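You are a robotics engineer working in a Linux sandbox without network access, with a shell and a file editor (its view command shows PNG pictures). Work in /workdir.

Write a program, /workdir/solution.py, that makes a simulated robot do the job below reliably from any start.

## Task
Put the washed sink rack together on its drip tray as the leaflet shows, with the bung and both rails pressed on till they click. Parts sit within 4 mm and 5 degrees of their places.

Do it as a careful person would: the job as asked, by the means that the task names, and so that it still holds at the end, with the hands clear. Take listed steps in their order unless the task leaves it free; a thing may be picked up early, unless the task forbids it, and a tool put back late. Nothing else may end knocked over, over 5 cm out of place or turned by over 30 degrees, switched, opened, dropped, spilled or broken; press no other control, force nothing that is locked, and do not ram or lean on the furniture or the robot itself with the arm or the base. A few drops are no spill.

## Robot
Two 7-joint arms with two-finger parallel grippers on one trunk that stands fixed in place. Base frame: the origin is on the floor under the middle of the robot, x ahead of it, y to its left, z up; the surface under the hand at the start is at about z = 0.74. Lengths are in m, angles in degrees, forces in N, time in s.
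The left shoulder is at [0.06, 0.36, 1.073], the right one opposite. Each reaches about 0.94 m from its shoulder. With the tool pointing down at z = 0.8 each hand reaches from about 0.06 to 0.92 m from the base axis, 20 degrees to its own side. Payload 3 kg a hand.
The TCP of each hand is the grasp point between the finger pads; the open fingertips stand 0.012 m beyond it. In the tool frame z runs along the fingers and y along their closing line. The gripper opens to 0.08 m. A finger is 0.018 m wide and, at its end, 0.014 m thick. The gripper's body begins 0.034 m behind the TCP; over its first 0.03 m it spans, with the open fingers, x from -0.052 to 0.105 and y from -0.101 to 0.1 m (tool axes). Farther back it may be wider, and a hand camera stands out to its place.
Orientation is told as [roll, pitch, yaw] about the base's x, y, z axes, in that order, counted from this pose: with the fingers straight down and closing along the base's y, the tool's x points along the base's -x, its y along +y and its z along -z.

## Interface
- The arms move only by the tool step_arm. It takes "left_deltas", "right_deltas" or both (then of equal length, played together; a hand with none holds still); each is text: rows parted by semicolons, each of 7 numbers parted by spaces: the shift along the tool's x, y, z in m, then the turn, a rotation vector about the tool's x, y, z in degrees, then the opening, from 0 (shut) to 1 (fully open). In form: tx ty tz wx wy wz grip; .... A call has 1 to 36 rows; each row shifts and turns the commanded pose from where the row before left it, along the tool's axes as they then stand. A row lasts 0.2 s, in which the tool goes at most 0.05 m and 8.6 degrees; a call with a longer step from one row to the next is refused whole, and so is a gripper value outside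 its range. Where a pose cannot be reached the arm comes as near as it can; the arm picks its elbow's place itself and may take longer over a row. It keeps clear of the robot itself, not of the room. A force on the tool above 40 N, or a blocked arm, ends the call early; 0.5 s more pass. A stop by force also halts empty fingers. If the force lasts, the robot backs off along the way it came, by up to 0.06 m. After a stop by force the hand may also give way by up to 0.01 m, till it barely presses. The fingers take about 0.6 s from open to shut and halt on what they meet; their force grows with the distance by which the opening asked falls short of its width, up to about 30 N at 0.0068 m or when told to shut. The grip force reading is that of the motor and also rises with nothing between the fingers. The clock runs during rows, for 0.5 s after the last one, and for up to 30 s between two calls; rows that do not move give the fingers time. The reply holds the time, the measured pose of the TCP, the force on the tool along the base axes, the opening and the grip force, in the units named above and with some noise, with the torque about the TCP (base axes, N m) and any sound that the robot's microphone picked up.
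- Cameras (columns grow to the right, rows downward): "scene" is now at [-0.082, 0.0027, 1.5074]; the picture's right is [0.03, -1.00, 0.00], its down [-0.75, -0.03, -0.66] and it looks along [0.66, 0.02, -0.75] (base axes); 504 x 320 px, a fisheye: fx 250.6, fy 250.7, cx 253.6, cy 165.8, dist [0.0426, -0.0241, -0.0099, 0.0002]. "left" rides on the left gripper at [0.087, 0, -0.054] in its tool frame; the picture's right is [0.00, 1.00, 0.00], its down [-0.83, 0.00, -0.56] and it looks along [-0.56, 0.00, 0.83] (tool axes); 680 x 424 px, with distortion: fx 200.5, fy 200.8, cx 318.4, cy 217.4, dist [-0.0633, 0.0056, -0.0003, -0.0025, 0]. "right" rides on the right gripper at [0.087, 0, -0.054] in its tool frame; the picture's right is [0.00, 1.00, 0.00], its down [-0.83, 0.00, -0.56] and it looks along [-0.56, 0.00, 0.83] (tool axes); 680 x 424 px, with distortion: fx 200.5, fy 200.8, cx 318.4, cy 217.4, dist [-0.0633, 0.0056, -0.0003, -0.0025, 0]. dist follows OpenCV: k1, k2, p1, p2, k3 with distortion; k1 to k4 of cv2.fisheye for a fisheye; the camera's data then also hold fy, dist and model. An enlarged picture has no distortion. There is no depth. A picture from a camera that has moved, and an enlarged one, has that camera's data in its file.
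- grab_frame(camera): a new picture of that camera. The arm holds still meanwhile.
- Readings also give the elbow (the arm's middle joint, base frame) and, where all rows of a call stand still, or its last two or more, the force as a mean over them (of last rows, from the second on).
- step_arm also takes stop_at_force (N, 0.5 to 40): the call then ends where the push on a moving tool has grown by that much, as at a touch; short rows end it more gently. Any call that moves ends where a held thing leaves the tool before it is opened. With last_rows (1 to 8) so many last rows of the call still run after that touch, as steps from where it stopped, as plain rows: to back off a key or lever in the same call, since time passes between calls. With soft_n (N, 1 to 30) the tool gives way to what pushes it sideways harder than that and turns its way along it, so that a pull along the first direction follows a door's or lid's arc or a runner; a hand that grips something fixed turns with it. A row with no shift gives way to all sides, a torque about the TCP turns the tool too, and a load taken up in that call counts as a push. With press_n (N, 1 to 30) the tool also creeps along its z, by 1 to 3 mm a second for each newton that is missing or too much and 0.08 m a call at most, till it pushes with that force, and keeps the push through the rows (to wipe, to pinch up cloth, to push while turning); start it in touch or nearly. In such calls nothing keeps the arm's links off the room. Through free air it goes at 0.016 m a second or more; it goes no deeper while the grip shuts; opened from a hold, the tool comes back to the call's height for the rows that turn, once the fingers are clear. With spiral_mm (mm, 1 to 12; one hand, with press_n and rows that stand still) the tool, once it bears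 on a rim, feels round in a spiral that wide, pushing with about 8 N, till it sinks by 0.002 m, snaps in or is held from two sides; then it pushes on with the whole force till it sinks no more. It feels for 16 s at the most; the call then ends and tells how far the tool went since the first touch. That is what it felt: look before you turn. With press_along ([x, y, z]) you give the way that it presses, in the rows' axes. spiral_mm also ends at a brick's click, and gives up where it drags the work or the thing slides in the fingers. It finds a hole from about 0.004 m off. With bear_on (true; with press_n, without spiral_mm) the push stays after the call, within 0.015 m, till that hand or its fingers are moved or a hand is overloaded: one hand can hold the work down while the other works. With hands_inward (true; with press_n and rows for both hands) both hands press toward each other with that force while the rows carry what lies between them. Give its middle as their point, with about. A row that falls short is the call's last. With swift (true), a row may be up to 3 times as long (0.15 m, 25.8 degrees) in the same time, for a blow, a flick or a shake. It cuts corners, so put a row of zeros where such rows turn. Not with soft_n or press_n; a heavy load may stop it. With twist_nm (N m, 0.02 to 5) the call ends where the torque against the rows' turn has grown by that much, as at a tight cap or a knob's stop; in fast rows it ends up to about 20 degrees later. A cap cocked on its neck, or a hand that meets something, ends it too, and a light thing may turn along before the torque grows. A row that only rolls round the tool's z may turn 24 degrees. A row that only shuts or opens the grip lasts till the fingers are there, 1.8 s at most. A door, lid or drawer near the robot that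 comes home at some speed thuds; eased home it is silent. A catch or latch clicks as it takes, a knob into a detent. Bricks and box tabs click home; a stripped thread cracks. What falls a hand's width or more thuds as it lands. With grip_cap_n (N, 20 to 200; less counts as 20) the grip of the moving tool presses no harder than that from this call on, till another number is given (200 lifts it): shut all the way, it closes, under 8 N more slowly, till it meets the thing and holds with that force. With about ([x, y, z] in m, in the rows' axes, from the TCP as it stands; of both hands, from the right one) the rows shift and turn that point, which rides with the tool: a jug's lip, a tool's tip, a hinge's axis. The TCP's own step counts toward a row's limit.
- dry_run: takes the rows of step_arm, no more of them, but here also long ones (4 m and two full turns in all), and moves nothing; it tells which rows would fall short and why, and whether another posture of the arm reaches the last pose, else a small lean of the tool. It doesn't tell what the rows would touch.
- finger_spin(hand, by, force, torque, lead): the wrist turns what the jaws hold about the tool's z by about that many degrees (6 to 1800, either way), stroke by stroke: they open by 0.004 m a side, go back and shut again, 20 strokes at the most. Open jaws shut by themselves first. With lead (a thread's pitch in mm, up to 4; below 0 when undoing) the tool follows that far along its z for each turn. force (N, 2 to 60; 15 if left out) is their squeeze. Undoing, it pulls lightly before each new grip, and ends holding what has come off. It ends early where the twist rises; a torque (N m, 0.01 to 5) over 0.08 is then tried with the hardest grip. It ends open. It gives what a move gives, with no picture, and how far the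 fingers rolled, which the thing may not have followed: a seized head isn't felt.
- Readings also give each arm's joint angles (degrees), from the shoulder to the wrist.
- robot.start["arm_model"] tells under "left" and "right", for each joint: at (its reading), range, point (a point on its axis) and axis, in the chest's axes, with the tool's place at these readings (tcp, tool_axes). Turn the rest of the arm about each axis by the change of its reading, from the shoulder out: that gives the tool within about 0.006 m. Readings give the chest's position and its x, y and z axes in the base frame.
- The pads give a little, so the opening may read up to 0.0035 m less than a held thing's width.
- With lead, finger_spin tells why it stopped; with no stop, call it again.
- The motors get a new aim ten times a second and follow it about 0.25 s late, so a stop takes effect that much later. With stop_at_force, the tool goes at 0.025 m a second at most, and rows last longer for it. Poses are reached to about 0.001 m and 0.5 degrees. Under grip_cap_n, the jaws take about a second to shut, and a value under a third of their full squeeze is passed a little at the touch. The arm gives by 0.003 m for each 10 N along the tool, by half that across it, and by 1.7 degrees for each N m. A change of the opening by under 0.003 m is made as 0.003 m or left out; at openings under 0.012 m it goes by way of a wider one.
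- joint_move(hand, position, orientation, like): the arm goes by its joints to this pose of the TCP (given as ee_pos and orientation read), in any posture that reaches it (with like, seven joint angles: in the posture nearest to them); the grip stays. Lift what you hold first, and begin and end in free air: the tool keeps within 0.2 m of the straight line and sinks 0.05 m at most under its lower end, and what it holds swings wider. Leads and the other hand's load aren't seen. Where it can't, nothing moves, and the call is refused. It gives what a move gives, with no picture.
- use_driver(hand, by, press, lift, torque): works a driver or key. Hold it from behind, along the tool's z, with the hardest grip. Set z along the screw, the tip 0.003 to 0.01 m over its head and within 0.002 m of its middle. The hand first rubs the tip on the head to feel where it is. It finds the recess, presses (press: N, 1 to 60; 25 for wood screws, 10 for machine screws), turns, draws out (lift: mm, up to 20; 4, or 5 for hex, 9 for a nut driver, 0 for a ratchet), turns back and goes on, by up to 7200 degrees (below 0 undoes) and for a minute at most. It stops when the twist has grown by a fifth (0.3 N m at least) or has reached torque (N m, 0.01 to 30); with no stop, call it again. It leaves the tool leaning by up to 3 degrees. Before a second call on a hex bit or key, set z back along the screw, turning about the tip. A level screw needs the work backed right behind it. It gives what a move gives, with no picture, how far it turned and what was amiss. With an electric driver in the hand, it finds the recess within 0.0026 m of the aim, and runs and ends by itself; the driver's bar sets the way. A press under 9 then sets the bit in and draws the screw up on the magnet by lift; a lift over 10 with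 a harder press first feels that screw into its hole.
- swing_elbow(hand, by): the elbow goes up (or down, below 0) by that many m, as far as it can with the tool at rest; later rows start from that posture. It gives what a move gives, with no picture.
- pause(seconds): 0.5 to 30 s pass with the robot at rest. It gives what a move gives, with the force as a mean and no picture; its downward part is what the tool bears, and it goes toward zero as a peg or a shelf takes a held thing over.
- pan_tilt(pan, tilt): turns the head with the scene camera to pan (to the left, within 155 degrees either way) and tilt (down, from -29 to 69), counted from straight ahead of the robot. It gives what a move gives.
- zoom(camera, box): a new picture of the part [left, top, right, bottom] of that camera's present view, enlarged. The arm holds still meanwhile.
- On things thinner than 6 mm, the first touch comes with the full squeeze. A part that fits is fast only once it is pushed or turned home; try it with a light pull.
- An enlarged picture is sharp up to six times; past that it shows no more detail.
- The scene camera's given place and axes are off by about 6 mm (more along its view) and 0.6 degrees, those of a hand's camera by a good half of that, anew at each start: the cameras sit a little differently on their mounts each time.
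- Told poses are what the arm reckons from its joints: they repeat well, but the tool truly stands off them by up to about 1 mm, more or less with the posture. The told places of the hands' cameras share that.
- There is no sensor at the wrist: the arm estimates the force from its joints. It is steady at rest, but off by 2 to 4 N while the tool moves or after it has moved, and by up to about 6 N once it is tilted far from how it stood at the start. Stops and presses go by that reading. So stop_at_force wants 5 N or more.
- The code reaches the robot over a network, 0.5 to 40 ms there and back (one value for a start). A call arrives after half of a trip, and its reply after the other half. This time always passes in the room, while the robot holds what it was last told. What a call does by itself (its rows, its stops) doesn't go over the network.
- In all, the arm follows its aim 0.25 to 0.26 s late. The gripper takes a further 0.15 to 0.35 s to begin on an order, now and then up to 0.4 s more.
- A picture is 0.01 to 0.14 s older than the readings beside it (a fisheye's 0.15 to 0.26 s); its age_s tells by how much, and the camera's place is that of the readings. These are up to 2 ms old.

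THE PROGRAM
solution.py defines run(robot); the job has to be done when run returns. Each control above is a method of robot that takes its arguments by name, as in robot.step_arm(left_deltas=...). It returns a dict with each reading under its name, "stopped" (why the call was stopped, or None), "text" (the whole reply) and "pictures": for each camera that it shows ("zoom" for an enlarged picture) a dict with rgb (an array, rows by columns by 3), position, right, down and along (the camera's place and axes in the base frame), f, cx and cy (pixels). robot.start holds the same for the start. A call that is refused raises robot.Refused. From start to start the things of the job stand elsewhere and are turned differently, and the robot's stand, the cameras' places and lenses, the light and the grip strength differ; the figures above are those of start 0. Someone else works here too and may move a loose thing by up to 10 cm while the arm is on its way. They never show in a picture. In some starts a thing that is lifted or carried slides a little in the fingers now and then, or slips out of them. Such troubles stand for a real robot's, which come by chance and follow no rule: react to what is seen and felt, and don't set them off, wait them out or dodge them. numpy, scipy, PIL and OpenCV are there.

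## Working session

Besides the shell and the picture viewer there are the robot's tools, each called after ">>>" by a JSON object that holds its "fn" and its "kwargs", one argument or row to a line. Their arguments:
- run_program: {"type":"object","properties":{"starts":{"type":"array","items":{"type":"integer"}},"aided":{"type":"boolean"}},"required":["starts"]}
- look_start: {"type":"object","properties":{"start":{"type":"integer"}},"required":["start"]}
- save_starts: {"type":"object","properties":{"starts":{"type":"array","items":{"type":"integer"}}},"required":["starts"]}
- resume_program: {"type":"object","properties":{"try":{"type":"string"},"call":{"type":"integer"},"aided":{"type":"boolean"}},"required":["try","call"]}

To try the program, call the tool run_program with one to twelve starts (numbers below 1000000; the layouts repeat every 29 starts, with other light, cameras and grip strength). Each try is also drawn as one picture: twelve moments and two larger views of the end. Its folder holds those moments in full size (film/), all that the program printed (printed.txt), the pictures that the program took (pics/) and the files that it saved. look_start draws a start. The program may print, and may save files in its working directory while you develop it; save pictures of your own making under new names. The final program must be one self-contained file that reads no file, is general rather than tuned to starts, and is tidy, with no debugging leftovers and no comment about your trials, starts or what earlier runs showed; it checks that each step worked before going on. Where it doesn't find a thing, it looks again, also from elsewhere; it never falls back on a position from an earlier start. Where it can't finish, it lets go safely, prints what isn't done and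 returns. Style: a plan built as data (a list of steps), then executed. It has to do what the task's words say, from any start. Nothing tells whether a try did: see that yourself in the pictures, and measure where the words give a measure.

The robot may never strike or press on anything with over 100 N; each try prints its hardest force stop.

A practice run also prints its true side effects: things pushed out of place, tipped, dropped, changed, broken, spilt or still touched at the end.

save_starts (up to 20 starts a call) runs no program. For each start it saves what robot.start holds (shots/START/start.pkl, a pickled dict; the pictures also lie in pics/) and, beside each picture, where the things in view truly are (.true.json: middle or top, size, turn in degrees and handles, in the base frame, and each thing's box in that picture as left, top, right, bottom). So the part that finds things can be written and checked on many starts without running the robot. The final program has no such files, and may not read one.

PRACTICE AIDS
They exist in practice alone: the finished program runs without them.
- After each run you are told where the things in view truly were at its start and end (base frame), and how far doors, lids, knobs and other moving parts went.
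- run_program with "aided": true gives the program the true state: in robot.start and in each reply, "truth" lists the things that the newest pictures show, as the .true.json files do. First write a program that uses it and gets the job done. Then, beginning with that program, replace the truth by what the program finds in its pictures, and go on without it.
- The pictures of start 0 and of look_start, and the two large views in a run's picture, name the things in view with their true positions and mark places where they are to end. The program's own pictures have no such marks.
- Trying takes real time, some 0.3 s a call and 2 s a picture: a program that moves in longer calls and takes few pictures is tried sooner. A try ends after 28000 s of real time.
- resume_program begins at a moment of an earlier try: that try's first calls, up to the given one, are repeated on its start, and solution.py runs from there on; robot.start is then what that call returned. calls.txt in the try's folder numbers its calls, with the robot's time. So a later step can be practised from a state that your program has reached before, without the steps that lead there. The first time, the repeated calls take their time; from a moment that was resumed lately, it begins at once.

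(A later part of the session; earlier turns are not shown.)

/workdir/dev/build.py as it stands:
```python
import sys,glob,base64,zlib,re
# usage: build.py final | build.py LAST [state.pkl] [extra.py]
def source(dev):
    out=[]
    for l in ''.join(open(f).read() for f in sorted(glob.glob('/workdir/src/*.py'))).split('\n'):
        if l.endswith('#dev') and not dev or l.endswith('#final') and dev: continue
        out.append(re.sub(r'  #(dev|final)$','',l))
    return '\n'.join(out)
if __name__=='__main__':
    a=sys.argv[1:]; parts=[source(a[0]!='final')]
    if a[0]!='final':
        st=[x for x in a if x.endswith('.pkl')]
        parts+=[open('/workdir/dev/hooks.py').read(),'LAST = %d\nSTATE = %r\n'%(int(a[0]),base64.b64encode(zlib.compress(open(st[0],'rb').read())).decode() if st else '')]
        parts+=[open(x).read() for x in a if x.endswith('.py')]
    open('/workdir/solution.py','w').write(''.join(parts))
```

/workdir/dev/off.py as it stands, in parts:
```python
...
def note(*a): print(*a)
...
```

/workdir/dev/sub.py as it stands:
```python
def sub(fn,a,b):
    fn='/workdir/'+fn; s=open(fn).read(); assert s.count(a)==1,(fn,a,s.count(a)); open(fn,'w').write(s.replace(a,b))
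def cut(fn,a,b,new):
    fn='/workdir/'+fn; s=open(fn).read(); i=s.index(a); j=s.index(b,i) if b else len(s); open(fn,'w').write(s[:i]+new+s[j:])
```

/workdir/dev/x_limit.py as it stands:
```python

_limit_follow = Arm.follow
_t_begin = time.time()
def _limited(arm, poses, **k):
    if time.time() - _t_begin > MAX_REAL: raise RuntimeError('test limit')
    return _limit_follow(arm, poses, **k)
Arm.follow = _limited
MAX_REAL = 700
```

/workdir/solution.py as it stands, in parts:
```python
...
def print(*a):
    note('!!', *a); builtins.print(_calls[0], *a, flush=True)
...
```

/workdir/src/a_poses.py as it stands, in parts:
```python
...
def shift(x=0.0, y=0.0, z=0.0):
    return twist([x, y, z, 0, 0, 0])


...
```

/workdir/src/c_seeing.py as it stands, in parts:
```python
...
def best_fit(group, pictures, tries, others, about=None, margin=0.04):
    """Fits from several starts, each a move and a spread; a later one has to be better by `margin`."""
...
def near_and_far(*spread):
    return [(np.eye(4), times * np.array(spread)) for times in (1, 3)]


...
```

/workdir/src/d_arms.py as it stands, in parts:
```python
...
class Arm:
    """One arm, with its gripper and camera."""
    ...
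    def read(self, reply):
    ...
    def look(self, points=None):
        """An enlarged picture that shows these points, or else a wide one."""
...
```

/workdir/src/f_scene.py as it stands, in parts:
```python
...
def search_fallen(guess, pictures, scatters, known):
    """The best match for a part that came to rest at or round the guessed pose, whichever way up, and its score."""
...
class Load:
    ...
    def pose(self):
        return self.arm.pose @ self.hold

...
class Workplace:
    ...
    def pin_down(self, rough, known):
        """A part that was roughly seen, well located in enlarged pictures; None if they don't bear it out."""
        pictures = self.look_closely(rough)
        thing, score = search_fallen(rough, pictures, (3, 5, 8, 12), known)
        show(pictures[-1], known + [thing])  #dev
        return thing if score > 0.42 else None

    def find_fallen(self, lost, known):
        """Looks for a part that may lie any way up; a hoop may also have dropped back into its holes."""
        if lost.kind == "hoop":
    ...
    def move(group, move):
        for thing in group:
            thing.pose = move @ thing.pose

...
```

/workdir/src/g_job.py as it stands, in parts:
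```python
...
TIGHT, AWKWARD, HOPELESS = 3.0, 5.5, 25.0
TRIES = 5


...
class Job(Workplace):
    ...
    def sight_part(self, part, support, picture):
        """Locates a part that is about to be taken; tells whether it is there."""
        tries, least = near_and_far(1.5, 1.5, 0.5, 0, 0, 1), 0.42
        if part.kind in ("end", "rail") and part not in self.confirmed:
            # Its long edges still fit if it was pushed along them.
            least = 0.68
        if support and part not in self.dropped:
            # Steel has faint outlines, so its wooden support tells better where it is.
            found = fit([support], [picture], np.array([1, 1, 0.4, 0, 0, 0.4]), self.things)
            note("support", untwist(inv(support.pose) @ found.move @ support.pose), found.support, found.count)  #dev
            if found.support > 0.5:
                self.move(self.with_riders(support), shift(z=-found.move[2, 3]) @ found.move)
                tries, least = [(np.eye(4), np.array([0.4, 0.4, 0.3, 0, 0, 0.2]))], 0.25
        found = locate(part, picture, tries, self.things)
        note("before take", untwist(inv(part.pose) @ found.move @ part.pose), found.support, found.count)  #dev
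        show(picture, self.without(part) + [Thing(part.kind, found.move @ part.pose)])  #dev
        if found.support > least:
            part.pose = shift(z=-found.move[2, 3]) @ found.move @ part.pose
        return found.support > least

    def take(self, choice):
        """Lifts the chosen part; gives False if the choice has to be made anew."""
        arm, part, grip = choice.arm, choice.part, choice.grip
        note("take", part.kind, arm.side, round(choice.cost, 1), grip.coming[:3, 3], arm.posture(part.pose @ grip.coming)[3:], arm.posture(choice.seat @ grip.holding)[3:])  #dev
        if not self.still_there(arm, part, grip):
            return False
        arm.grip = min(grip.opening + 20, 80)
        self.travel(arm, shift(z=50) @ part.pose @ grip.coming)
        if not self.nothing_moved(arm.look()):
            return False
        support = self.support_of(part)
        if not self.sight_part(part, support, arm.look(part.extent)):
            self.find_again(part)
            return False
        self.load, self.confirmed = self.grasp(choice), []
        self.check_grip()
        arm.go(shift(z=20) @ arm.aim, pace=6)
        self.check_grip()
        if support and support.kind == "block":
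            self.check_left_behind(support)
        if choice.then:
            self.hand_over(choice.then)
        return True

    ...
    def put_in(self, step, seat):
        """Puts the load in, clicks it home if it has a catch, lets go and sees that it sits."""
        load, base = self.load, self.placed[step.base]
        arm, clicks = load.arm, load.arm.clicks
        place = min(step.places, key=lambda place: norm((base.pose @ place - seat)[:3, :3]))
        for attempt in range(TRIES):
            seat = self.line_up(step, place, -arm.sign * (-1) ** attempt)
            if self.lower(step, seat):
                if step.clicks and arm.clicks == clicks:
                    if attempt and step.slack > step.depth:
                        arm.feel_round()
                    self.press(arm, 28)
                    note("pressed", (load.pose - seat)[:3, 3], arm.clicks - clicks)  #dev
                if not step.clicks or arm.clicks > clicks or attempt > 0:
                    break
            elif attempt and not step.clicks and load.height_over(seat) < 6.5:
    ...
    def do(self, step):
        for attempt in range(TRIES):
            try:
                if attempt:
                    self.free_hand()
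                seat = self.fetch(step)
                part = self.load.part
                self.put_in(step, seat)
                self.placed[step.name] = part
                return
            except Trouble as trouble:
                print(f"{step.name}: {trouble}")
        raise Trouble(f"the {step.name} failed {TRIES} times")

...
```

View /tmp/m.png

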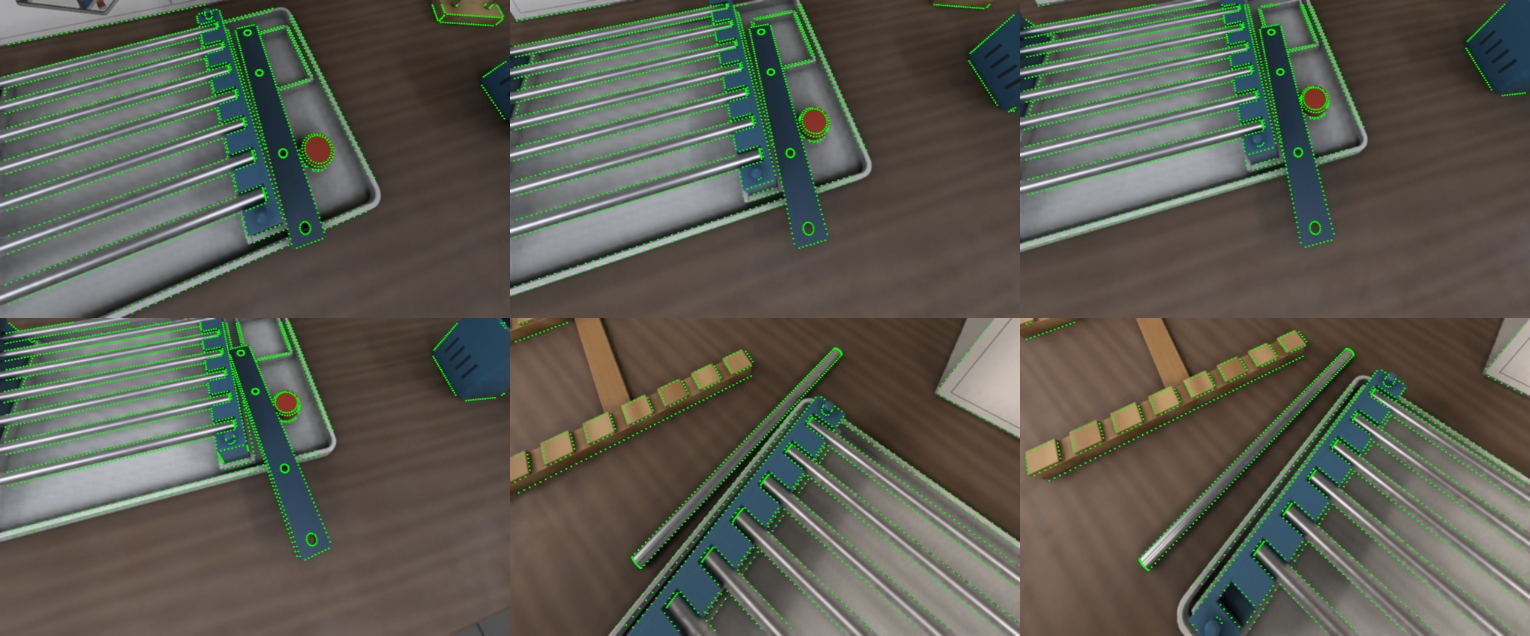

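```bash
cd /workdir; cat > /tmp/e.py <<'E'
exec(open('/workdir/dev/sub.py').read())
sub('src/f_scene.py','''        thing, score = search_fallen(rough, pictures, (3, 5, 8, 12), known)
''','''        thing, score = search_fallen(rough, pictures, (3, 5, 8, 12), known)
        # It may have sunk into holes or onto pegs.
        tries = [(shift(z=-depth), np.full(6, 1.5 if depth else 0.2)) for depth in (0, 8, 12)]
        self.move([thing], best_fit([thing], pictures, tries, known, shift(*thing.middle), margin=0.15).move)
        note("  pinned", thing.middle, thing.pose[2, :3])  #dev
''')
sub('src/g_job.py','''        tries, least = near_and_far(1.5, 1.5, 0.5, 0, 0, 1), 0.42
        if part.kind in ("end", "rail") and part not in self.confirmed:
            # Its long edges still fit if it was pushed along them.
            least = 0.68
''','''        # A bar's long edges still fit if it was pushed along them, so more of it has to.
        tries, least = near_and_far(1.5, 1.5, 0.5, 0, 0, 1), 0.68 if part.kind in ("end", "rail") else 0.42
''')
sub('src/g_job.py','''        if not self.sight_part(part, support, arm.look(part.extent)):
''','''        if not self.sight_part(part, support, arm.look(part.extent)) and part not in self.confirmed:
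''')
sub('src/g_job.py','TRIES = 5\n','TRIES, MISHAPS = 5, 8\n')
sub('src/g_job.py','''        for attempt in range(TRIES):
            try:
''','''        for attempt in range(MISHAPS):
            try:
''')
sub('src/g_job.py','failed {TRIES} times','failed {MISHAPS} times')
E
python3 /tmp/e.py; ls runs/066_start131/state_12*; python3 dev/build.py 14 runs/066_start131/state_12_call553.pkl dev/x_limit.py
```

```text
runs/066_start131/state_12_call524.pkl
runs/066_start131/state_12_call553.pkl
runs/066_start131/state_12_call786.pkl
```

>>> {"fn": "resume_program", "kwargs": {
  "try": "066_start131",
  "call": 553,
  "aided": true
}}

```text
start 131: the program ran to its end; ended at 1321 s after 0 calls; force stops 0; side effects: none; picture: runs/067_start131/film.png
truly, at the start (base frame, m): rack end middle [0.78, -0.136, 0.77], turned -89.0 degrees; rack end middle [0.827, -0.183, 0.77], turned 90.0 degrees; rack rod middle [0.702, 0.488, 0.759], turned 160.0 degrees; rack rod middle [0.732, 0.477, 0.759], turned 160.0 degrees; rack rod middle [0.762, 0.466, 0.759], turned 160.0 degrees; rack rod middle [0.792, 0.456, 0.759], turned 160.0 degrees; rack rod middle [0.822, 0.445, 0.759], turned 160.0 degrees; rack rod middle [0.853, 0.434, 0.759], turned 160.0 degrees; rack rod middle [0.883, 0.423, 0.759], turned 160.0 degrees; plate hoop middle [0.881, -0.295, 0.778], turned -83.0 degrees; plate hoop middle [0.886, -0.335, 0.778], turned -83.0 degrees; chopstick holder middle [0.661, -0.238, 0.785], turned -82.0 degrees; cross divider middle [0.705, -0.323, 0.792], turned -93.0 degrees; drain bung middle [0.569, -0.186, 0.752], turned -83.0 degrees; clamp rail middle [0.571, 0.222, 0.747], turned 10.0 degrees; clamp rail middle [0.597, -0.018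, 0.747], turned 22.0 degrees
truly, at the end (base frame, m): rack end middle [0.778, 0.019, 0.774], turned -90.0 degrees; rack end middle [0.776, 0.248, 0.774], turned 90.0 degrees; rack rod middle [0.855, 0.133, 0.788], turned 0.0 degrees; rack rod middle [0.829, 0.133, 0.788], turned 1.0 degrees; rack rod middle [0.803, 0.133, 0.788], turned 1.0 degrees; rack rod middle [0.777, 0.133, 0.788], turned 1.0 degrees; rack rod middle [0.751, 0.133, 0.788], turned 1.0 degrees; rack rod middle [0.725, 0.133, 0.788], turned 1.0 degrees; rack rod middle [0.699, 0.132, 0.788], turned -179.0 degrees; plate hoop middle [0.88, -0.298, 0.778], turned -83.0 degrees; plate hoop middle [0.886, -0.335, 0.778], turned -83.0 degrees; chopstick holder middle [0.661, -0.238, 0.785], turned -82.0 degrees; cross divider middle [0.705, -0.323, 0.792], turned -93.0 degrees; drain bung middle [0.718, -0.039, 0.759], turned -107.0 degrees; clamp rail middle [0.778, 0.019, 0.801], turned 90.0 degrees; clamp rail middle [0.776, 0.248, 0.801], turned 90.0 degrees
553 ^^^^^^^^^^^^^^^^^^^^^^^^^^^^^^^^^^^
  File "solution.py", line 1480, in look_from
    self.travel(arm, pose)
    ~~~~~~~~~~~^^^^^^^^^^^
  File "solution.py", line 1459, in travel
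    arm.go(start, end, target, pace=25 if self.load else 40)
    ~~~~~~^^^^^^^^^^^^^^^^^^^^^^^^^^^^^^^^^^^^^^^^^^^^^^^^^^
  File "solution.py", line 990, in go
    self.glide(poses[1:])
    ~~~~~~~~~~^^^^^^^^^^^
  File "solution.py", line 994, in glide
    reply = self.follow(poses + poses[-1:] * 2)
  File "solution.py", line 2257, in _limited
    if time.time() - _t_begin > MAX_REAL: raise RuntimeError('test limit')
                                          ^^^^^^^^^^^^^^^^^^^^^^^^^^^^^^^^
RuntimeError: test limit

553 real 1 placed 12
```

```bash
cd /workdir; cat > dev/x_limit.py <<'E'

_limit_follow = Arm.follow
_t_begin = []
def _limited(arm, poses, **k):
    _t_begin.append(time.time())
    if _t_begin[-1] - _t_begin[0] > MAX_REAL: raise RuntimeError('test limit')
    return _limit_follow(arm, poses, **k)
Arm.follow = _limited
MAX_REAL = 600
E
python3 dev/build.py 14 runs/066_start131/state_12_call553.pkl dev/x_limit.py
```

```text
(no output)
```

>>> {"fn": "resume_program", "kwargs": {
  "try": "066_start131",
  "call": 553,
  "aided": true
}}

```text
start 131: the program ran to its end; ended at 1684 s after 168 calls; force stops 0; side effects: none; picture: runs/068_start131/film.png
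truly, at the start (base frame, m): rack end middle [0.78, -0.136, 0.77], turned -89.0 degrees; rack end middle [0.827, -0.183, 0.77], turned 90.0 degrees; rack rod middle [0.702, 0.488, 0.759], turned 160.0 degrees; rack rod middle [0.732, 0.477, 0.759], turned 160.0 degrees; rack rod middle [0.762, 0.466, 0.759], turned 160.0 degrees; rack rod middle [0.792, 0.456, 0.759], turned 160.0 degrees; rack rod middle [0.822, 0.445, 0.759], turned 160.0 degrees; rack rod middle [0.853, 0.434, 0.759], turned 160.0 degrees; rack rod middle [0.883, 0.423, 0.759], turned 160.0 degrees; plate hoop middle [0.881, -0.295, 0.778], turned -83.0 degrees; plate hoop middle [0.886, -0.335, 0.778], turned -83.0 degrees; chopstick holder middle [0.661, -0.238, 0.785], turned -82.0 degrees; cross divider middle [0.705, -0.323, 0.792], turned -93.0 degrees; drain bung middle [0.569, -0.186, 0.752], turned -83.0 degrees; clamp rail middle [0.571, 0.222, 0.747], turned 10.0 degrees; clamp rail middle [0.597, -0.018, 0.747], turned 22.0 degrees
truly, at the end (base frame, m): rack end middle [0.778, 0.018, 0.774], turned -90.0 degrees; rack end middle [0.777, 0.248, 0.774], turned 90.0 degrees; rack rod middle [0.855, 0.133, 0.788], turned 0.0 degrees; rack rod middle [0.83, 0.133, 0.788], turned 0.0 degrees; rack rod middle [0.804, 0.133, 0.788], turned 0.0 degrees; rack rod middle [0.778, 0.133, 0.788], turned 0.0 degrees; rack rod middle [0.752, 0.133, 0.788], turned 0.0 degrees; rack rod middle [0.726, 0.133, 0.788], turned 0.0 degrees; rack rod middle [0.7, 0.132, 0.788], turned -180.0 degrees; plate hoop middle [0.777, 0.247, 0.828], turned -90.0 degrees; plate hoop middle [0.778, 0.018, 0.828], turned 90.0 degrees; chopstick holder middle [0.661, -0.238, 0.785], turned -82.0 degrees;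 cross divider middle [0.705, -0.323, 0.792], turned -93.0 degrees; drain bung middle [0.718, -0.039, 0.759], turned -107.0 degrees; clamp rail middle [0.778, 0.018, 0.801], turned 90.0 degrees; clamp rail middle [0.777, 0.248, 0.801], turned 90.0 degrees
638 right hoop: the right arm was stopped: stopped in row 6 (right hand): the held thing left the tool; the commanded pose is now the measured one
667 right hoop: the right arm was stopped: stopped in row 8 (right hand): the held thing left the tool; the commanded pose is now the measured one
721 real 340 placed 14
```

```bash
cd /workdir; grep -v "sees\|offer" runs/068_start131/notes.txt | cut -c1-150
```

```text
553 == left hoop
553 take hoop right 1.6 [ 1.1  0.  61.2] [  6.3   8.5 -15.    0. ] [  0.3   0.1 -16.    0. ]
558 before take [ 0.5 -0.6  0.1  0.  -0.1 -0.5] 0.36 152
558 LOST hoop [ 879.8 -294.1  756. ]
564   back 0.45 472
570 rack [-0.3 -0.3  0.6] 0.08 [776.5  97.9] 0.66 559
570   fallen hoop [ 880.2 -298.2  788.9] [-0.   0.1  1. ] [41. 38. 37. 37. 35. 35.] 0.34
576   fallen hoop [ 879.6 -297.8  789.3] [-0.   0.1  1. ] [66. 62. 59. 58. 58. 53.] 0.37
576   pinned [ 880.1 -297.1  778.4] [0.  0.1 1. ]
576 take hoop right 1.9 [-9.4  0.  61. ] [ 7.   6.  -7.5  0. ] [ 0.3  0.  -8.   0. ]
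581 before take [-0.5  0.2 -0.1  0.   0.   0.1] 0.63 124
584 gripped 5.5 [-0.3  0.8 -0.6 -0.2 -0.1 -0.3] [ 0.7 -0.2 -0.1]
586 block 0.91 0.95 0.64
588 in hand [-0.  -0.   0.1  0.3  0.2 -0.1] 0.81 77
588 rack [0.3 0.6 0.7] -0.29 [777.2  98.5] 0.77 306
592 side rack [ 0.8  0.8 -0.2 -0.   0.   0. ] 0.89 336
592 second [-0.3 -0.   0.6  0.3  0.1 -0.1] 0.73 265 apart 0.65
592 base [0.1 0.1 0. ] 0.04 0.85 90
597 down [ 0.3 -0.4 -0.2] [-1.4  0.8  4.4]
601 rack [-0.3  0.3  0.6] 0.03 [776.8  98.7] 0.82 288
601 after [ 0.  -0.1 -0.  -0.  -0.  -0.2] 0.8 124
601 take hoop left 0.5 [ 0.  0. 61.] [ 0.1  0.  -0.   0. ] [ 0.1  0.  -0.   0. ]
608 before take [ 0.1  0.7  0.  -0.  -0.  -0.5] 0.84 127
611 gripped 5.3 [-1.2  0.4 -0.8 -0.  -0.3 -0.1] [-0.5  1.4  3.2]
614 in hand [-0.5  0.4 -0.3  0.2 -0.4  0.1] 0.77 85
614 rack [-0.6  0.2  0.1] 0.2 [776.8  98.9] 0.78 131
617 side rack [ 0.3  0.3  0.6 -0.   0.   0. ] 0.86 331
617 second [-0.9  0.4  0.4  0.2 -0.3  0.1] 0.66 274 apart 0.87
617 base [-0.  -0.1  0. ] -0.02 0.81 91
621 down [ 0.6 -0.2  0.8] [-1.9  0.4  5. ]
625 rack [ 0.2 -0.2  0.8] -0.01 [777.   98.7] 0.62 137
625 after [ 0.  -0.6 -0.   0.1  0.  -0. ] 0.74 111
625 == right hoop
625 take hoop right 1.6 [ 1.1  0.  61.2] [  7.5   2.1 -15.9   0. ] [  0.3   0.1 -16.    0. ]
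631 support [ 0.3  0.1  0.2  0.  -0.  -0.1] 0.95 92
631 before take [ 0.  -0.1  0.   0.   0.   0. ] 0.83 136
635 gripped 5.5 [ 0.1 -0.1 -0.8 -0.1  0.2 -0.1] [-0.3  0.1  0.3]
637 block 0.89 0.93 0.74
638 STOPPED stopped in row 6 (right hand): the held thing left the tool; the commanded pose is now the measured one
638 !! right hoop: the right arm was stopped: stopped in row 6 (right hand): the held thing left the tool; the commanded pose is now the measured one
640 LOST hoop [ 885.5 -334.3  744. ]
646   back 0.21 421
652 rack [-0.1 -0.4  0. ] -0.05 [776.9  98.3] 0.67 315
652   fallen hoop [ 873.  -203.3  743.5] [0. 1. 0.] [72. 70. 65. 65. 63. 63.] 0.44
658   fallen hoop [ 872.2 -204.   747.1] [-0.   1.   0.1] [77. 76. 76. 74. 72. 65.] 0.39
658   pinned [ 872.2 -204.   747.1] [-0.   1.   0.1]
658 take hoop right 3.5 [-39.   9.  25.] [-4.9 -0.7 -7.4  0. ] [90.2 90.   0.4 -0. ]
663 before take [ 0.3 -0.1 -1.2  0.  -0.1 -0. ] 0.43 214
666 gripped 4.3 [-0.5 -0.4 -0.3 -0.1 -0.1 -0.2] [0.2 0.3 0.5]
667 STOPPED stopped in row 8 (right hand): the held thing left the tool; the commanded pose is now the measured one
667 !! right hoop: the right arm was stopped: stopped in row 8 (right hand): the held thing left the tool; the commanded pose is now the measured one
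669 LOST hoop [ 837.9 -200.7  742.8]
675   back 0.29 603
681 rack [-0.1 -0.2  0.3] -0.0 [776.8  98.1] 0.72 1319
681   fallen hoop [ 870.4 -203.   743.3] [ 0.  1. -0.] [72. 69. 67. 67. 66. 65.] 0.43
687   fallen hoop [ 870.2 -203.8  744. ] [-0.  1.  0.] [78. 77. 74. 74. 73. 70.] 0.4
687   pinned [ 870.2 -203.8  744. ] [-0.  1.  0.]
687 take hoop right 6.5 [-39.   9.  10.] [-8.  -0.5 -2.2  0. ] [-89.8 -90.   -0.4   0. ]
692 before take [ 0.8  0.2 -1.4  0.  -0.5 -0. ] 0.54 176
695 gripped 4.5 [ 0.3  0.2 -0.4  0.1 -0.2 -0.2] [1.1 0.2 0. ]
696 meeting [ 684.2    0.7 1003.1   96.2   45.4  -11.8    0. ] [ 638.8   43.1 1021.7   -6.2  -45.4  -11.8    0. ]
698 in hand [ 0.8 -0.1  1.7  0.7  2.4  0. ] 0.93 87
702 gripped 5.5 [ 0.7 -0.6  0.7 -0.2  0.1  0.3] [-0.   3.3  1.7]
711 in hand [-0.1  0.3 -0.2 -0.  -0.1  0.1] 0.82 82
711 rack [ 0.6 -0.2  0.2] -0.07 [777.5  97.9] 0.76 351
714 side rack [-0.9  0.   1.3  0.   0.   0. ] 0.62 947
714 second [-0.2  0.4 -0.4 -0.1  0.1 -0. ] 0.69 269 apart 0.37
714 base [ 0.2  0.  -0. ] -0.01 0.87 90
717 down [ 0.5  0.1 -1.4] [-1.9  0.1  3. ]
721 rack [-0.2 -0.2  0. ] 0.02 [777.3  97.8] 0.8 299
721 after [-0.   0.   0.   0.1  0.   0.1] 0.88 107
721 !! real 340 placed 14
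```

```bash
cd /workdir && python3 dev/build.py final && wc solution.py && awk 'length>120' solution.py | head; grep -n "note(\|show(\|open(\|#dev" solution.py | head; cp solution.py old/solution_final_a.py; cp -r src old/src_final_a; python3 -c "import ast,sys; ast.parse(open('solution.py').read()); print('ok')"
```

```text
  2145  12611 104134 solution.py
ok
```

>>> {"fn": "run_program", "kwargs": {
  "starts": [7001,7002,7003,7004,7005,7006]
}}

```text
start 7001: the program ran to its end; ended at 1017 s after 472 calls; force stops 0; side effects: none; picture: runs/069_start7001/film.png
truly, at the start (base frame, m): rack end middle [0.776, -0.137, 0.77], turned -92.0 degrees; rack end middle [0.778, -0.182, 0.77], turned 89.0 degrees; rack rod middle [0.567, 0.453, 0.759], turned -177.0 degrees; rack rod middle [0.599, 0.455, 0.759], turned -177.0 degrees; rack rod middle [0.631, 0.456, 0.759], turned -177.0 degrees; rack rod middle [0.663, 0.458, 0.759], turned -177.0 degrees; rack rod middle [0.694, 0.459, 0.759], turned -177.0 degrees; rack rod middle [0.726, 0.461, 0.759], turned -177.0 degrees; rack rod middle [0.758, 0.462, 0.759], turned -177.0 degrees; plate hoop middle [0.917, -0.266, 0.778], turned -104.0 degrees; plate hoop middle [0.907, -0.305, 0.778], turned -104.0 degrees; chopstick holder middle [0.756, -0.246, 0.785], turned -83.0 degrees; cross divider middle [0.605, -0.291, 0.792], turned -49.0 degrees; drain bung middle [0.633, -0.159, 0.752], turned -64.0 degrees; clamp rail middle [0.549, 0.179, 0.747], turned 1.0 degrees; clamp rail middle [0.633, 0.098, 0.747], turned 0.0 degrees
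truly, at the end (base frame, m): rack end middle [0.777, 0.02, 0.774], turned -90.0 degrees; rack end middle [0.776, 0.251, 0.774], turned 90.0 degrees; rack rod middle [0.854, 0.135, 0.788], turned 0.0 degrees; rack rod middle [0.829, 0.135, 0.788], turned 0.0 degrees; rack rod middle [0.803, 0.135, 0.788], turned 0.0 degrees; rack rod middle [0.777, 0.135, 0.788], turned 0.0 degrees; rack rod middle [0.751, 0.135, 0.788], turned 0.0 degrees; rack rod middle [0.725, 0.135, 0.788], turned 0.0 degrees; rack rod middle [0.699, 0.135, 0.788], turned 0.0 degrees; plate hoop middle [0.778, 0.02, 0.828], turned -90.0 degrees; plate hoop middle [0.776, 0.251, 0.828], turned -90.0 degrees; chopstick holder middle [0.823, -0.037, 0.789], turned -90.0 degrees; cross divider middle [0.823, -0.037, 0.8], turned -90.0 degrees; drain bung middle [0.717, -0.037, 0.76], turned 7.0 degrees; clamp rail middle [0.776, 0.251, 0.801], turned 90.0 degrees; clamp rail middle [0.777, 0.02, 0.801], turned -90.0 degrees
right end: the right arm was stopped: stopped in row 8 (right hand): the held thing left the tool; the commanded pose is now the measured one
rod 3: the left arm was stopped: stopped in row 12 (left hand): the held thing left the tool; the commanded pose is now the measured one
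The rack is together.

start 7002: the program ran to its end; ended at 779 s after 393 calls; force stops 0; side effects: none; picture: runs/069_start7002/film.png
truly, at the start (base frame, m): rack end middle [0.741, -0.121, 0.77], turned -87.0 degrees; rack end middle [0.787, -0.18, 0.77], turned 97.0 degrees; rack rod middle [0.716, 0.456, 0.759], turned 173.0 degrees; rack rod middle [0.748, 0.452, 0.759], turned 173.0 degrees; rack rod middle [0.779, 0.448, 0.759], turned 173.0 degrees; rack rod middle [0.811, 0.444, 0.759], turned 173.0 degrees; rack rod middle [0.843, 0.439, 0.759], turned 173.0 degrees; rack rod middle [0.874, 0.435, 0.759], turned 173.0 degrees; rack rod middle [0.906, 0.431, 0.759], turned 173.0 degrees; plate hoop middle [0.83, -0.281, 0.778], turned -70.0 degrees; plate hoop middle [0.844, -0.319, 0.778], turned -70.0 degrees; chopstick holder middle [0.718, -0.252, 0.785], turned -98.0 degrees; cross divider middle [0.597, -0.261, 0.792], turned -78.0 degrees; drain bung middle [0.585, -0.151, 0.752], turned -70.0 degrees; clamp rail middle [0.568, 0.225, 0.747], turned -10.0 degrees; clamp rail middle [0.569, 0.003, 0.747], turned 10.0 degrees
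truly, at the end (base frame, m): rack end middle [0.778, 0.249, 0.774], turned 90.0 degrees; rack end middle [0.779, 0.019, 0.774], turned -90.0 degrees; rack rod middle [0.856, 0.135, 0.788], turned 1.0 degrees; rack rod middle [0.831, 0.135, 0.788], turned 0.0 degrees; rack rod middle [0.805, 0.134, 0.788], turned 0.0 degrees; rack rod middle [0.779, 0.134, 0.788], turned 0.0 degrees; rack rod middle [0.753, 0.134, 0.788], turned 0.0 degrees; rack rod middle [0.726, 0.133, 0.788], turned 0.0 degrees; rack rod middle [0.701, 0.134, 0.788], turned 0.0 degrees; plate hoop middle [0.778, 0.249, 0.828], turned -90.0 degrees; plate hoop middle [0.779, 0.019, 0.828], turned -90.0 degrees; chopstick holder middle [0.823, -0.038, 0.789], turned -90.0 degrees; cross divider middle [0.823, -0.037, 0.8], turned 91.0 degrees; drain bung middle [0.719, -0.038, 0.759], turned -30.0 degrees; clamp rail middle [0.779, 0.019, 0.801], turned -90.0 degrees; clamp rail middle [0.778, 0.249, 0.801], turned 91.0 degrees
The rack is together.

start 7003: the program ran to its end; ended at 869 s after 438 calls; force stops 0; side effects: none; picture: runs/069_start7003/film.png
truly, at the start (base frame, m): rack end middle [0.796, -0.123, 0.77], turned -91.0 degrees; rack end middle [0.801, -0.199, 0.77], turned 92.0 degrees; rack rod middle [0.683, 0.43, 0.759], turned 180.0 degrees; rack rod middle [0.715, 0.43, 0.759], turned 180.0 degrees; rack rod middle [0.747, 0.43, 0.759], turned 180.0 degrees; rack rod middle [0.779, 0.43, 0.759], turned 180.0 degrees; rack rod middle [0.811, 0.43, 0.759], turned 180.0 degrees; rack rod middle [0.843, 0.43, 0.759], turned 180.0 degrees; rack rod middle [0.875, 0.429, 0.759], turned 180.0 degrees; plate hoop middle [0.93, -0.283, 0.778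], turned -118.0 degrees; plate hoop middle [0.911, -0.319, 0.778], turned -118.0 degrees; chopstick holder middle [0.79, -0.302, 0.785], turned -114.0 degrees; cross divider middle [0.653, -0.316, 0.792], turned -77.0 degrees; drain bung middle [0.604, -0.116, 0.752], turned -88.0 degrees; clamp rail middle [0.581, 0.256, 0.747], turned 7.0 degrees; clamp rail middle [0.588, 0.015, 0.747], turned -8.0 degrees
truly, at the end (base frame, m): rack end middle [0.774, 0.019, 0.774], turned -89.0 degrees; rack end middle [0.772, 0.248, 0.774], turned 91.0 degrees; rack rod middle [0.851, 0.134, 0.788], turned 1.0 degrees; rack rod middle [0.826, 0.134, 0.788], turned 1.0 degrees; rack rod middle [0.8, 0.134, 0.788], turned 1.0 degrees; rack rod middle [0.774, 0.134, 0.788], turned 1.0 degrees; rack rod middle [0.748, 0.133, 0.788], turned 1.0 degrees; rack rod middle [0.722, 0.133, 0.788], turned 1.0 degrees; rack rod middle [0.695, 0.133, 0.788], turned 1.0 degrees; plate hoop middle [0.775, 0.019, 0.828], turned -89.0 degrees; plate hoop middle [0.773, 0.248, 0.828], turned 91.0 degrees; chopstick holder middle [0.821, -0.038, 0.789], turned -89.0 degrees; cross divider middle [0.821, -0.037, 0.8], turned -89.0 degrees; drain bung middle [0.715, -0.039, 0.759], turned -117.0 degrees; clamp rail middle [0.772, 0.248, 0.801], turned 91.0 degrees; clamp rail middle [0.774, 0.019, 0.801], turned -89.0 degrees
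The rack is together.

start 7004: the program ran to its end; ended at 824 s after 415 calls; force stops 0; side effects: none; picture: runs/069_start7004/film.png
truly, at the start (base frame, m): rack end middle [0.78, -0.136, 0.77], turned -89.0 degrees; rack end middle [0.827, -0.183, 0.77], turned 90.0 degrees; rack rod middle [0.702, 0.488, 0.759], turned 160.0 degrees; rack rod middle [0.732, 0.477, 0.759], turned 160.0 degrees; rack rod middle [0.762, 0.467, 0.759], turned 160.0 degrees; rack rod middle [0.792, 0.456, 0.759], turned 160.0 degrees; rack rod middle [0.822, 0.445, 0.759], turned 160.0 degrees; rack rod middle [0.852, 0.434, 0.759], turned 160.0 degrees; rack rod middle [0.883, 0.424, 0.759], turned 160.0 degrees; plate hoop middle [0.881, -0.295, 0.778], turned -83.0 degrees; plate hoop middle [0.886, -0.335, 0.778], turned -83.0 degrees; chopstick holder middle [0.661, -0.238, 0.785], turned -82.0 degrees; cross divider middle [0.705, -0.323, 0.792], turned -93.0 degrees; drain bung middle [0.569, -0.186, 0.752], turned -83.0 degrees; clamp rail middle [0.571, 0.222, 0.747], turned 10.0 degrees; clamp rail middle [0.597, -0.017, 0.747], turned 22.0 degrees
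truly, at the end (base frame, m): rack end middle [0.777, 0.02, 0.774], turned -89.0 degrees; rack end middle [0.776, 0.25, 0.774], turned 91.0 degrees; rack rod middle [0.854, 0.135, 0.788], turned 1.0 degrees; rack rod middle [0.829, 0.135, 0.788], turned 0.0 degrees; rack rod middle [0.803, 0.134, 0.788], turned 0.0 degrees; rack rod middle [0.777, 0.134, 0.788], turned 1.0 degrees; rack rod middle [0.751, 0.134, 0.788], turned 0.0 degrees; rack rod middle [0.725, 0.134, 0.788], turned 0.0 degrees; rack rod middle [0.698, 0.133, 0.788], turned 1.0 degrees; plate hoop middle [0.775, 0.25, 0.828], turned -89.0 degrees; plate hoop middle [0.778, 0.019, 0.828], turned -89.0 degrees; chopstick holder middle [0.823, -0.038, 0.789], turned -89.0 degrees; cross divider middle [0.823, -0.037, 0.8], turned -89.0 degrees; drain bung middle [0.718, -0.038, 0.759], turned -102.0 degrees; clamp rail middle [0.776, 0.25, 0.801], turned 90.0 degrees; clamp rail middle [0.777, 0.02, 0.801], turned 91.0 degrees
The rack is together.

start 7005: the program ran to its end; ended at 799 s after 406 calls; force stops 0; side effects: none; picture: runs/069_start7005/film.png
truly, at the start (base frame, m): rack end middle [0.769, -0.109, 0.77], turned -88.0 degrees; rack end middle [0.859, -0.193, 0.77], turned 89.0 degrees; rack rod middle [0.672, 0.427, 0.759], turned 178.0 degrees; rack rod middle [0.704, 0.426, 0.759], turned 178.0 degrees; rack rod middle [0.736, 0.425, 0.759], turned 178.0 degrees; rack rod middle [0.768, 0.424, 0.759], turned 178.0 degrees; rack rod middle [0.8, 0.423, 0.759], turned 178.0 degrees; rack rod middle [0.832, 0.422, 0.759], turned 178.0 degrees; rack rod middle [0.864, 0.42, 0.759], turned 178.0 degrees; plate hoop middle [0.873, -0.285, 0.778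], turned -89.0 degrees; plate hoop middle [0.873, -0.325, 0.778], turned -89.0 degrees; chopstick holder middle [0.608, -0.248, 0.785], turned -70.0 degrees; cross divider middle [0.708, -0.355, 0.792], turned -110.0 degrees; drain bung middle [0.701, -0.19, 0.752], turned -88.0 degrees; clamp rail middle [0.571, 0.218, 0.747], turned -12.0 degrees; clamp rail middle [0.583, -0.033, 0.747], turned 14.0 degrees
truly, at the end (base frame, m): rack end middle [0.776, 0.02, 0.774], turned -90.0 degrees; rack end middle [0.775, 0.25, 0.774], turned 90.0 degrees; rack rod middle [0.853, 0.134, 0.788], turned 0.0 degrees; rack rod middle [0.828, 0.135, 0.788], turned 0.0 degrees; rack rod middle [0.802, 0.135, 0.788], turned 0.0 degrees; rack rod middle [0.776, 0.134, 0.788], turned 0.0 degrees; rack rod middle [0.75, 0.134, 0.788], turned 0.0 degrees; rack rod middle [0.724, 0.134, 0.788], turned 0.0 degrees; rack rod middle [0.697, 0.134, 0.788], turned 0.0 degrees; plate hoop middle [0.775, 0.019, 0.828], turned -90.0 degrees; plate hoop middle [0.776, 0.25, 0.828], turned -90.0 degrees; chopstick holder middle [0.821, -0.038, 0.789], turned -90.0 degrees; cross divider middle [0.821, -0.039, 0.8], turned -90.0 degrees; drain bung middle [0.716, -0.038, 0.76], turned 12.0 degrees; clamp rail middle [0.775, 0.25, 0.801], turned 91.0 degrees; clamp rail middle [0.776, 0.02, 0.801], turned -90.0 degrees
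The rack is together.

start 7006: the program ran to its end; ended at 927 s after 446 calls; force stops 0; side effects: none; picture: runs/069_start7006/film.png
truly, at the start (base frame, m): rack end middle [0.781, -0.128, 0.77], turned -88.0 degrees; rack end middle [0.764, -0.178, 0.77], turned 94.0 degrees; rack rod middle [0.619, 0.476, 0.759], turned 180.0 degrees; rack rod middle [0.651, 0.476, 0.759], turned 180.0 degrees; rack rod middle [0.683, 0.475, 0.759], turned 180.0 degrees; rack rod middle [0.715, 0.475, 0.759], turned 180.0 degrees; rack rod middle [0.747, 0.475, 0.759], turned 180.0 degrees; rack rod middle [0.779, 0.475, 0.759], turned 180.0 degrees; rack rod middle [0.811, 0.474, 0.759], turned 180.0 degrees; plate hoop middle [0.891, -0.284, 0.778], turned -73.0 degrees; plate hoop middle [0.902, -0.323, 0.778], turned -73.0 degrees; chopstick holder middle [0.643, -0.259, 0.785], turned -106.0 degrees; cross divider middle [0.734, -0.286, 0.792], turned -82.0 degrees; drain bung middle [0.604, -0.15, 0.752], turned -98.0 degrees; clamp rail middle [0.613, 0.227, 0.747], turned 9.0 degrees; clamp rail middle [0.606, -0.006, 0.747], turned -15.0 degrees
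truly, at the end (base frame, m): rack end middle [0.775, 0.018, 0.774], turned -90.0 degrees; rack end middle [0.776, 0.249, 0.774], turned 90.0 degrees; rack rod middle [0.853, 0.134, 0.788], turned 0.0 degrees; rack rod middle [0.828, 0.135, 0.788], turned 0.0 degrees; rack rod middle [0.802, 0.134, 0.788], turned 0.0 degrees; rack rod middle [0.776, 0.134, 0.788], turned 0.0 degrees; rack rod middle [0.75, 0.134, 0.788], turned 0.0 degrees; rack rod middle [0.724, 0.135, 0.788], turned 0.0 degrees; rack rod middle [0.698, 0.134, 0.788], turned 0.0 degrees; plate hoop middle [0.777, 0.249, 0.828], turned -90.0 degrees; plate hoop middle [0.776, 0.018, 0.828], turned -90.0 degrees; chopstick holder middle [0.821, -0.039, 0.789], turned -90.0 degrees; cross divider middle [0.821, -0.039, 0.8], turned -90.0 degrees; drain bung middle [0.716, -0.038, 0.76], turned 22.0 degrees; clamp rail middle [0.775, 0.018, 0.801], turned -90.0 degrees; clamp rail middle [0.776, 0.249, 0.801], turned 90.0 degrees
left end: the right arm was stopped: stopped in row 5 (right hand): the held thing left the tool; the commanded pose is now the measured one
The rack is together.
```

View /workdir/runs/069_start7004/film.png

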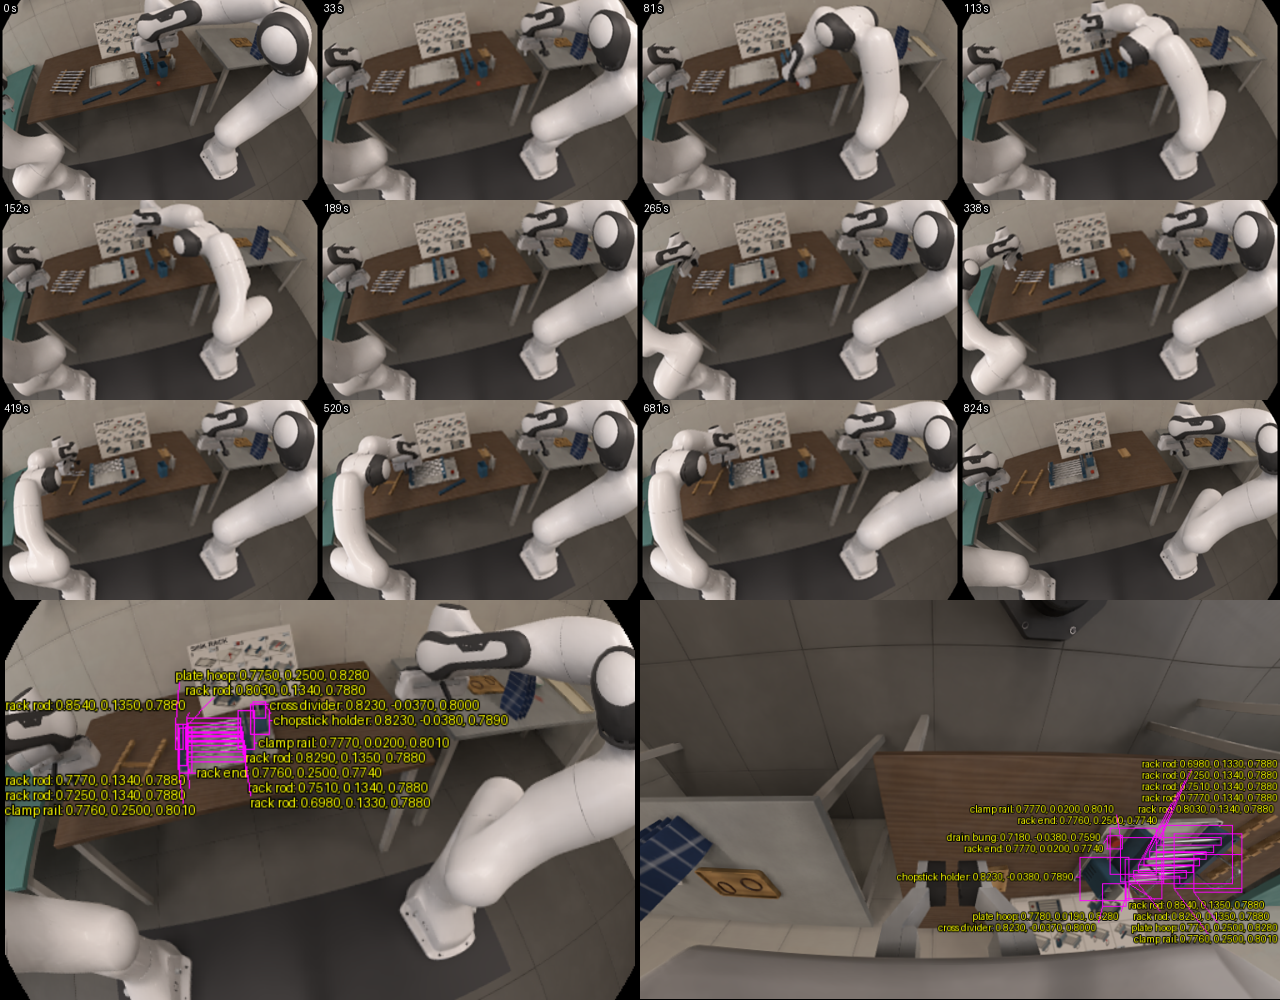

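```bash
cd /workdir && ls runs/069_start7004 runs/069_start7004/film && cat runs/069_start7001/printed.txt && grep -c "" runs/069_start7001/calls.txt
```

```text
runs/069_start7004:
calls.txt
film
film.png
pics
printed.txt
solution.py

runs/069_start7004/film:
00_0s.png
01_33s.png
02_81s.png
03_113s.png
04_152s.png
05_189s.png
06_265s.png
07_338s.png
08_419s.png
09_520s.png
10_681s.png
11_824s.png
right end: the right arm was stopped: stopped in row 8 (right hand): the held thing left the tool; the commanded pose is now the measured one
rod 3: the left arm was stopped: stopped in row 12 (left hand): the held thing left the tool; the commanded pose is now the measured one
The rack is together.
472
```

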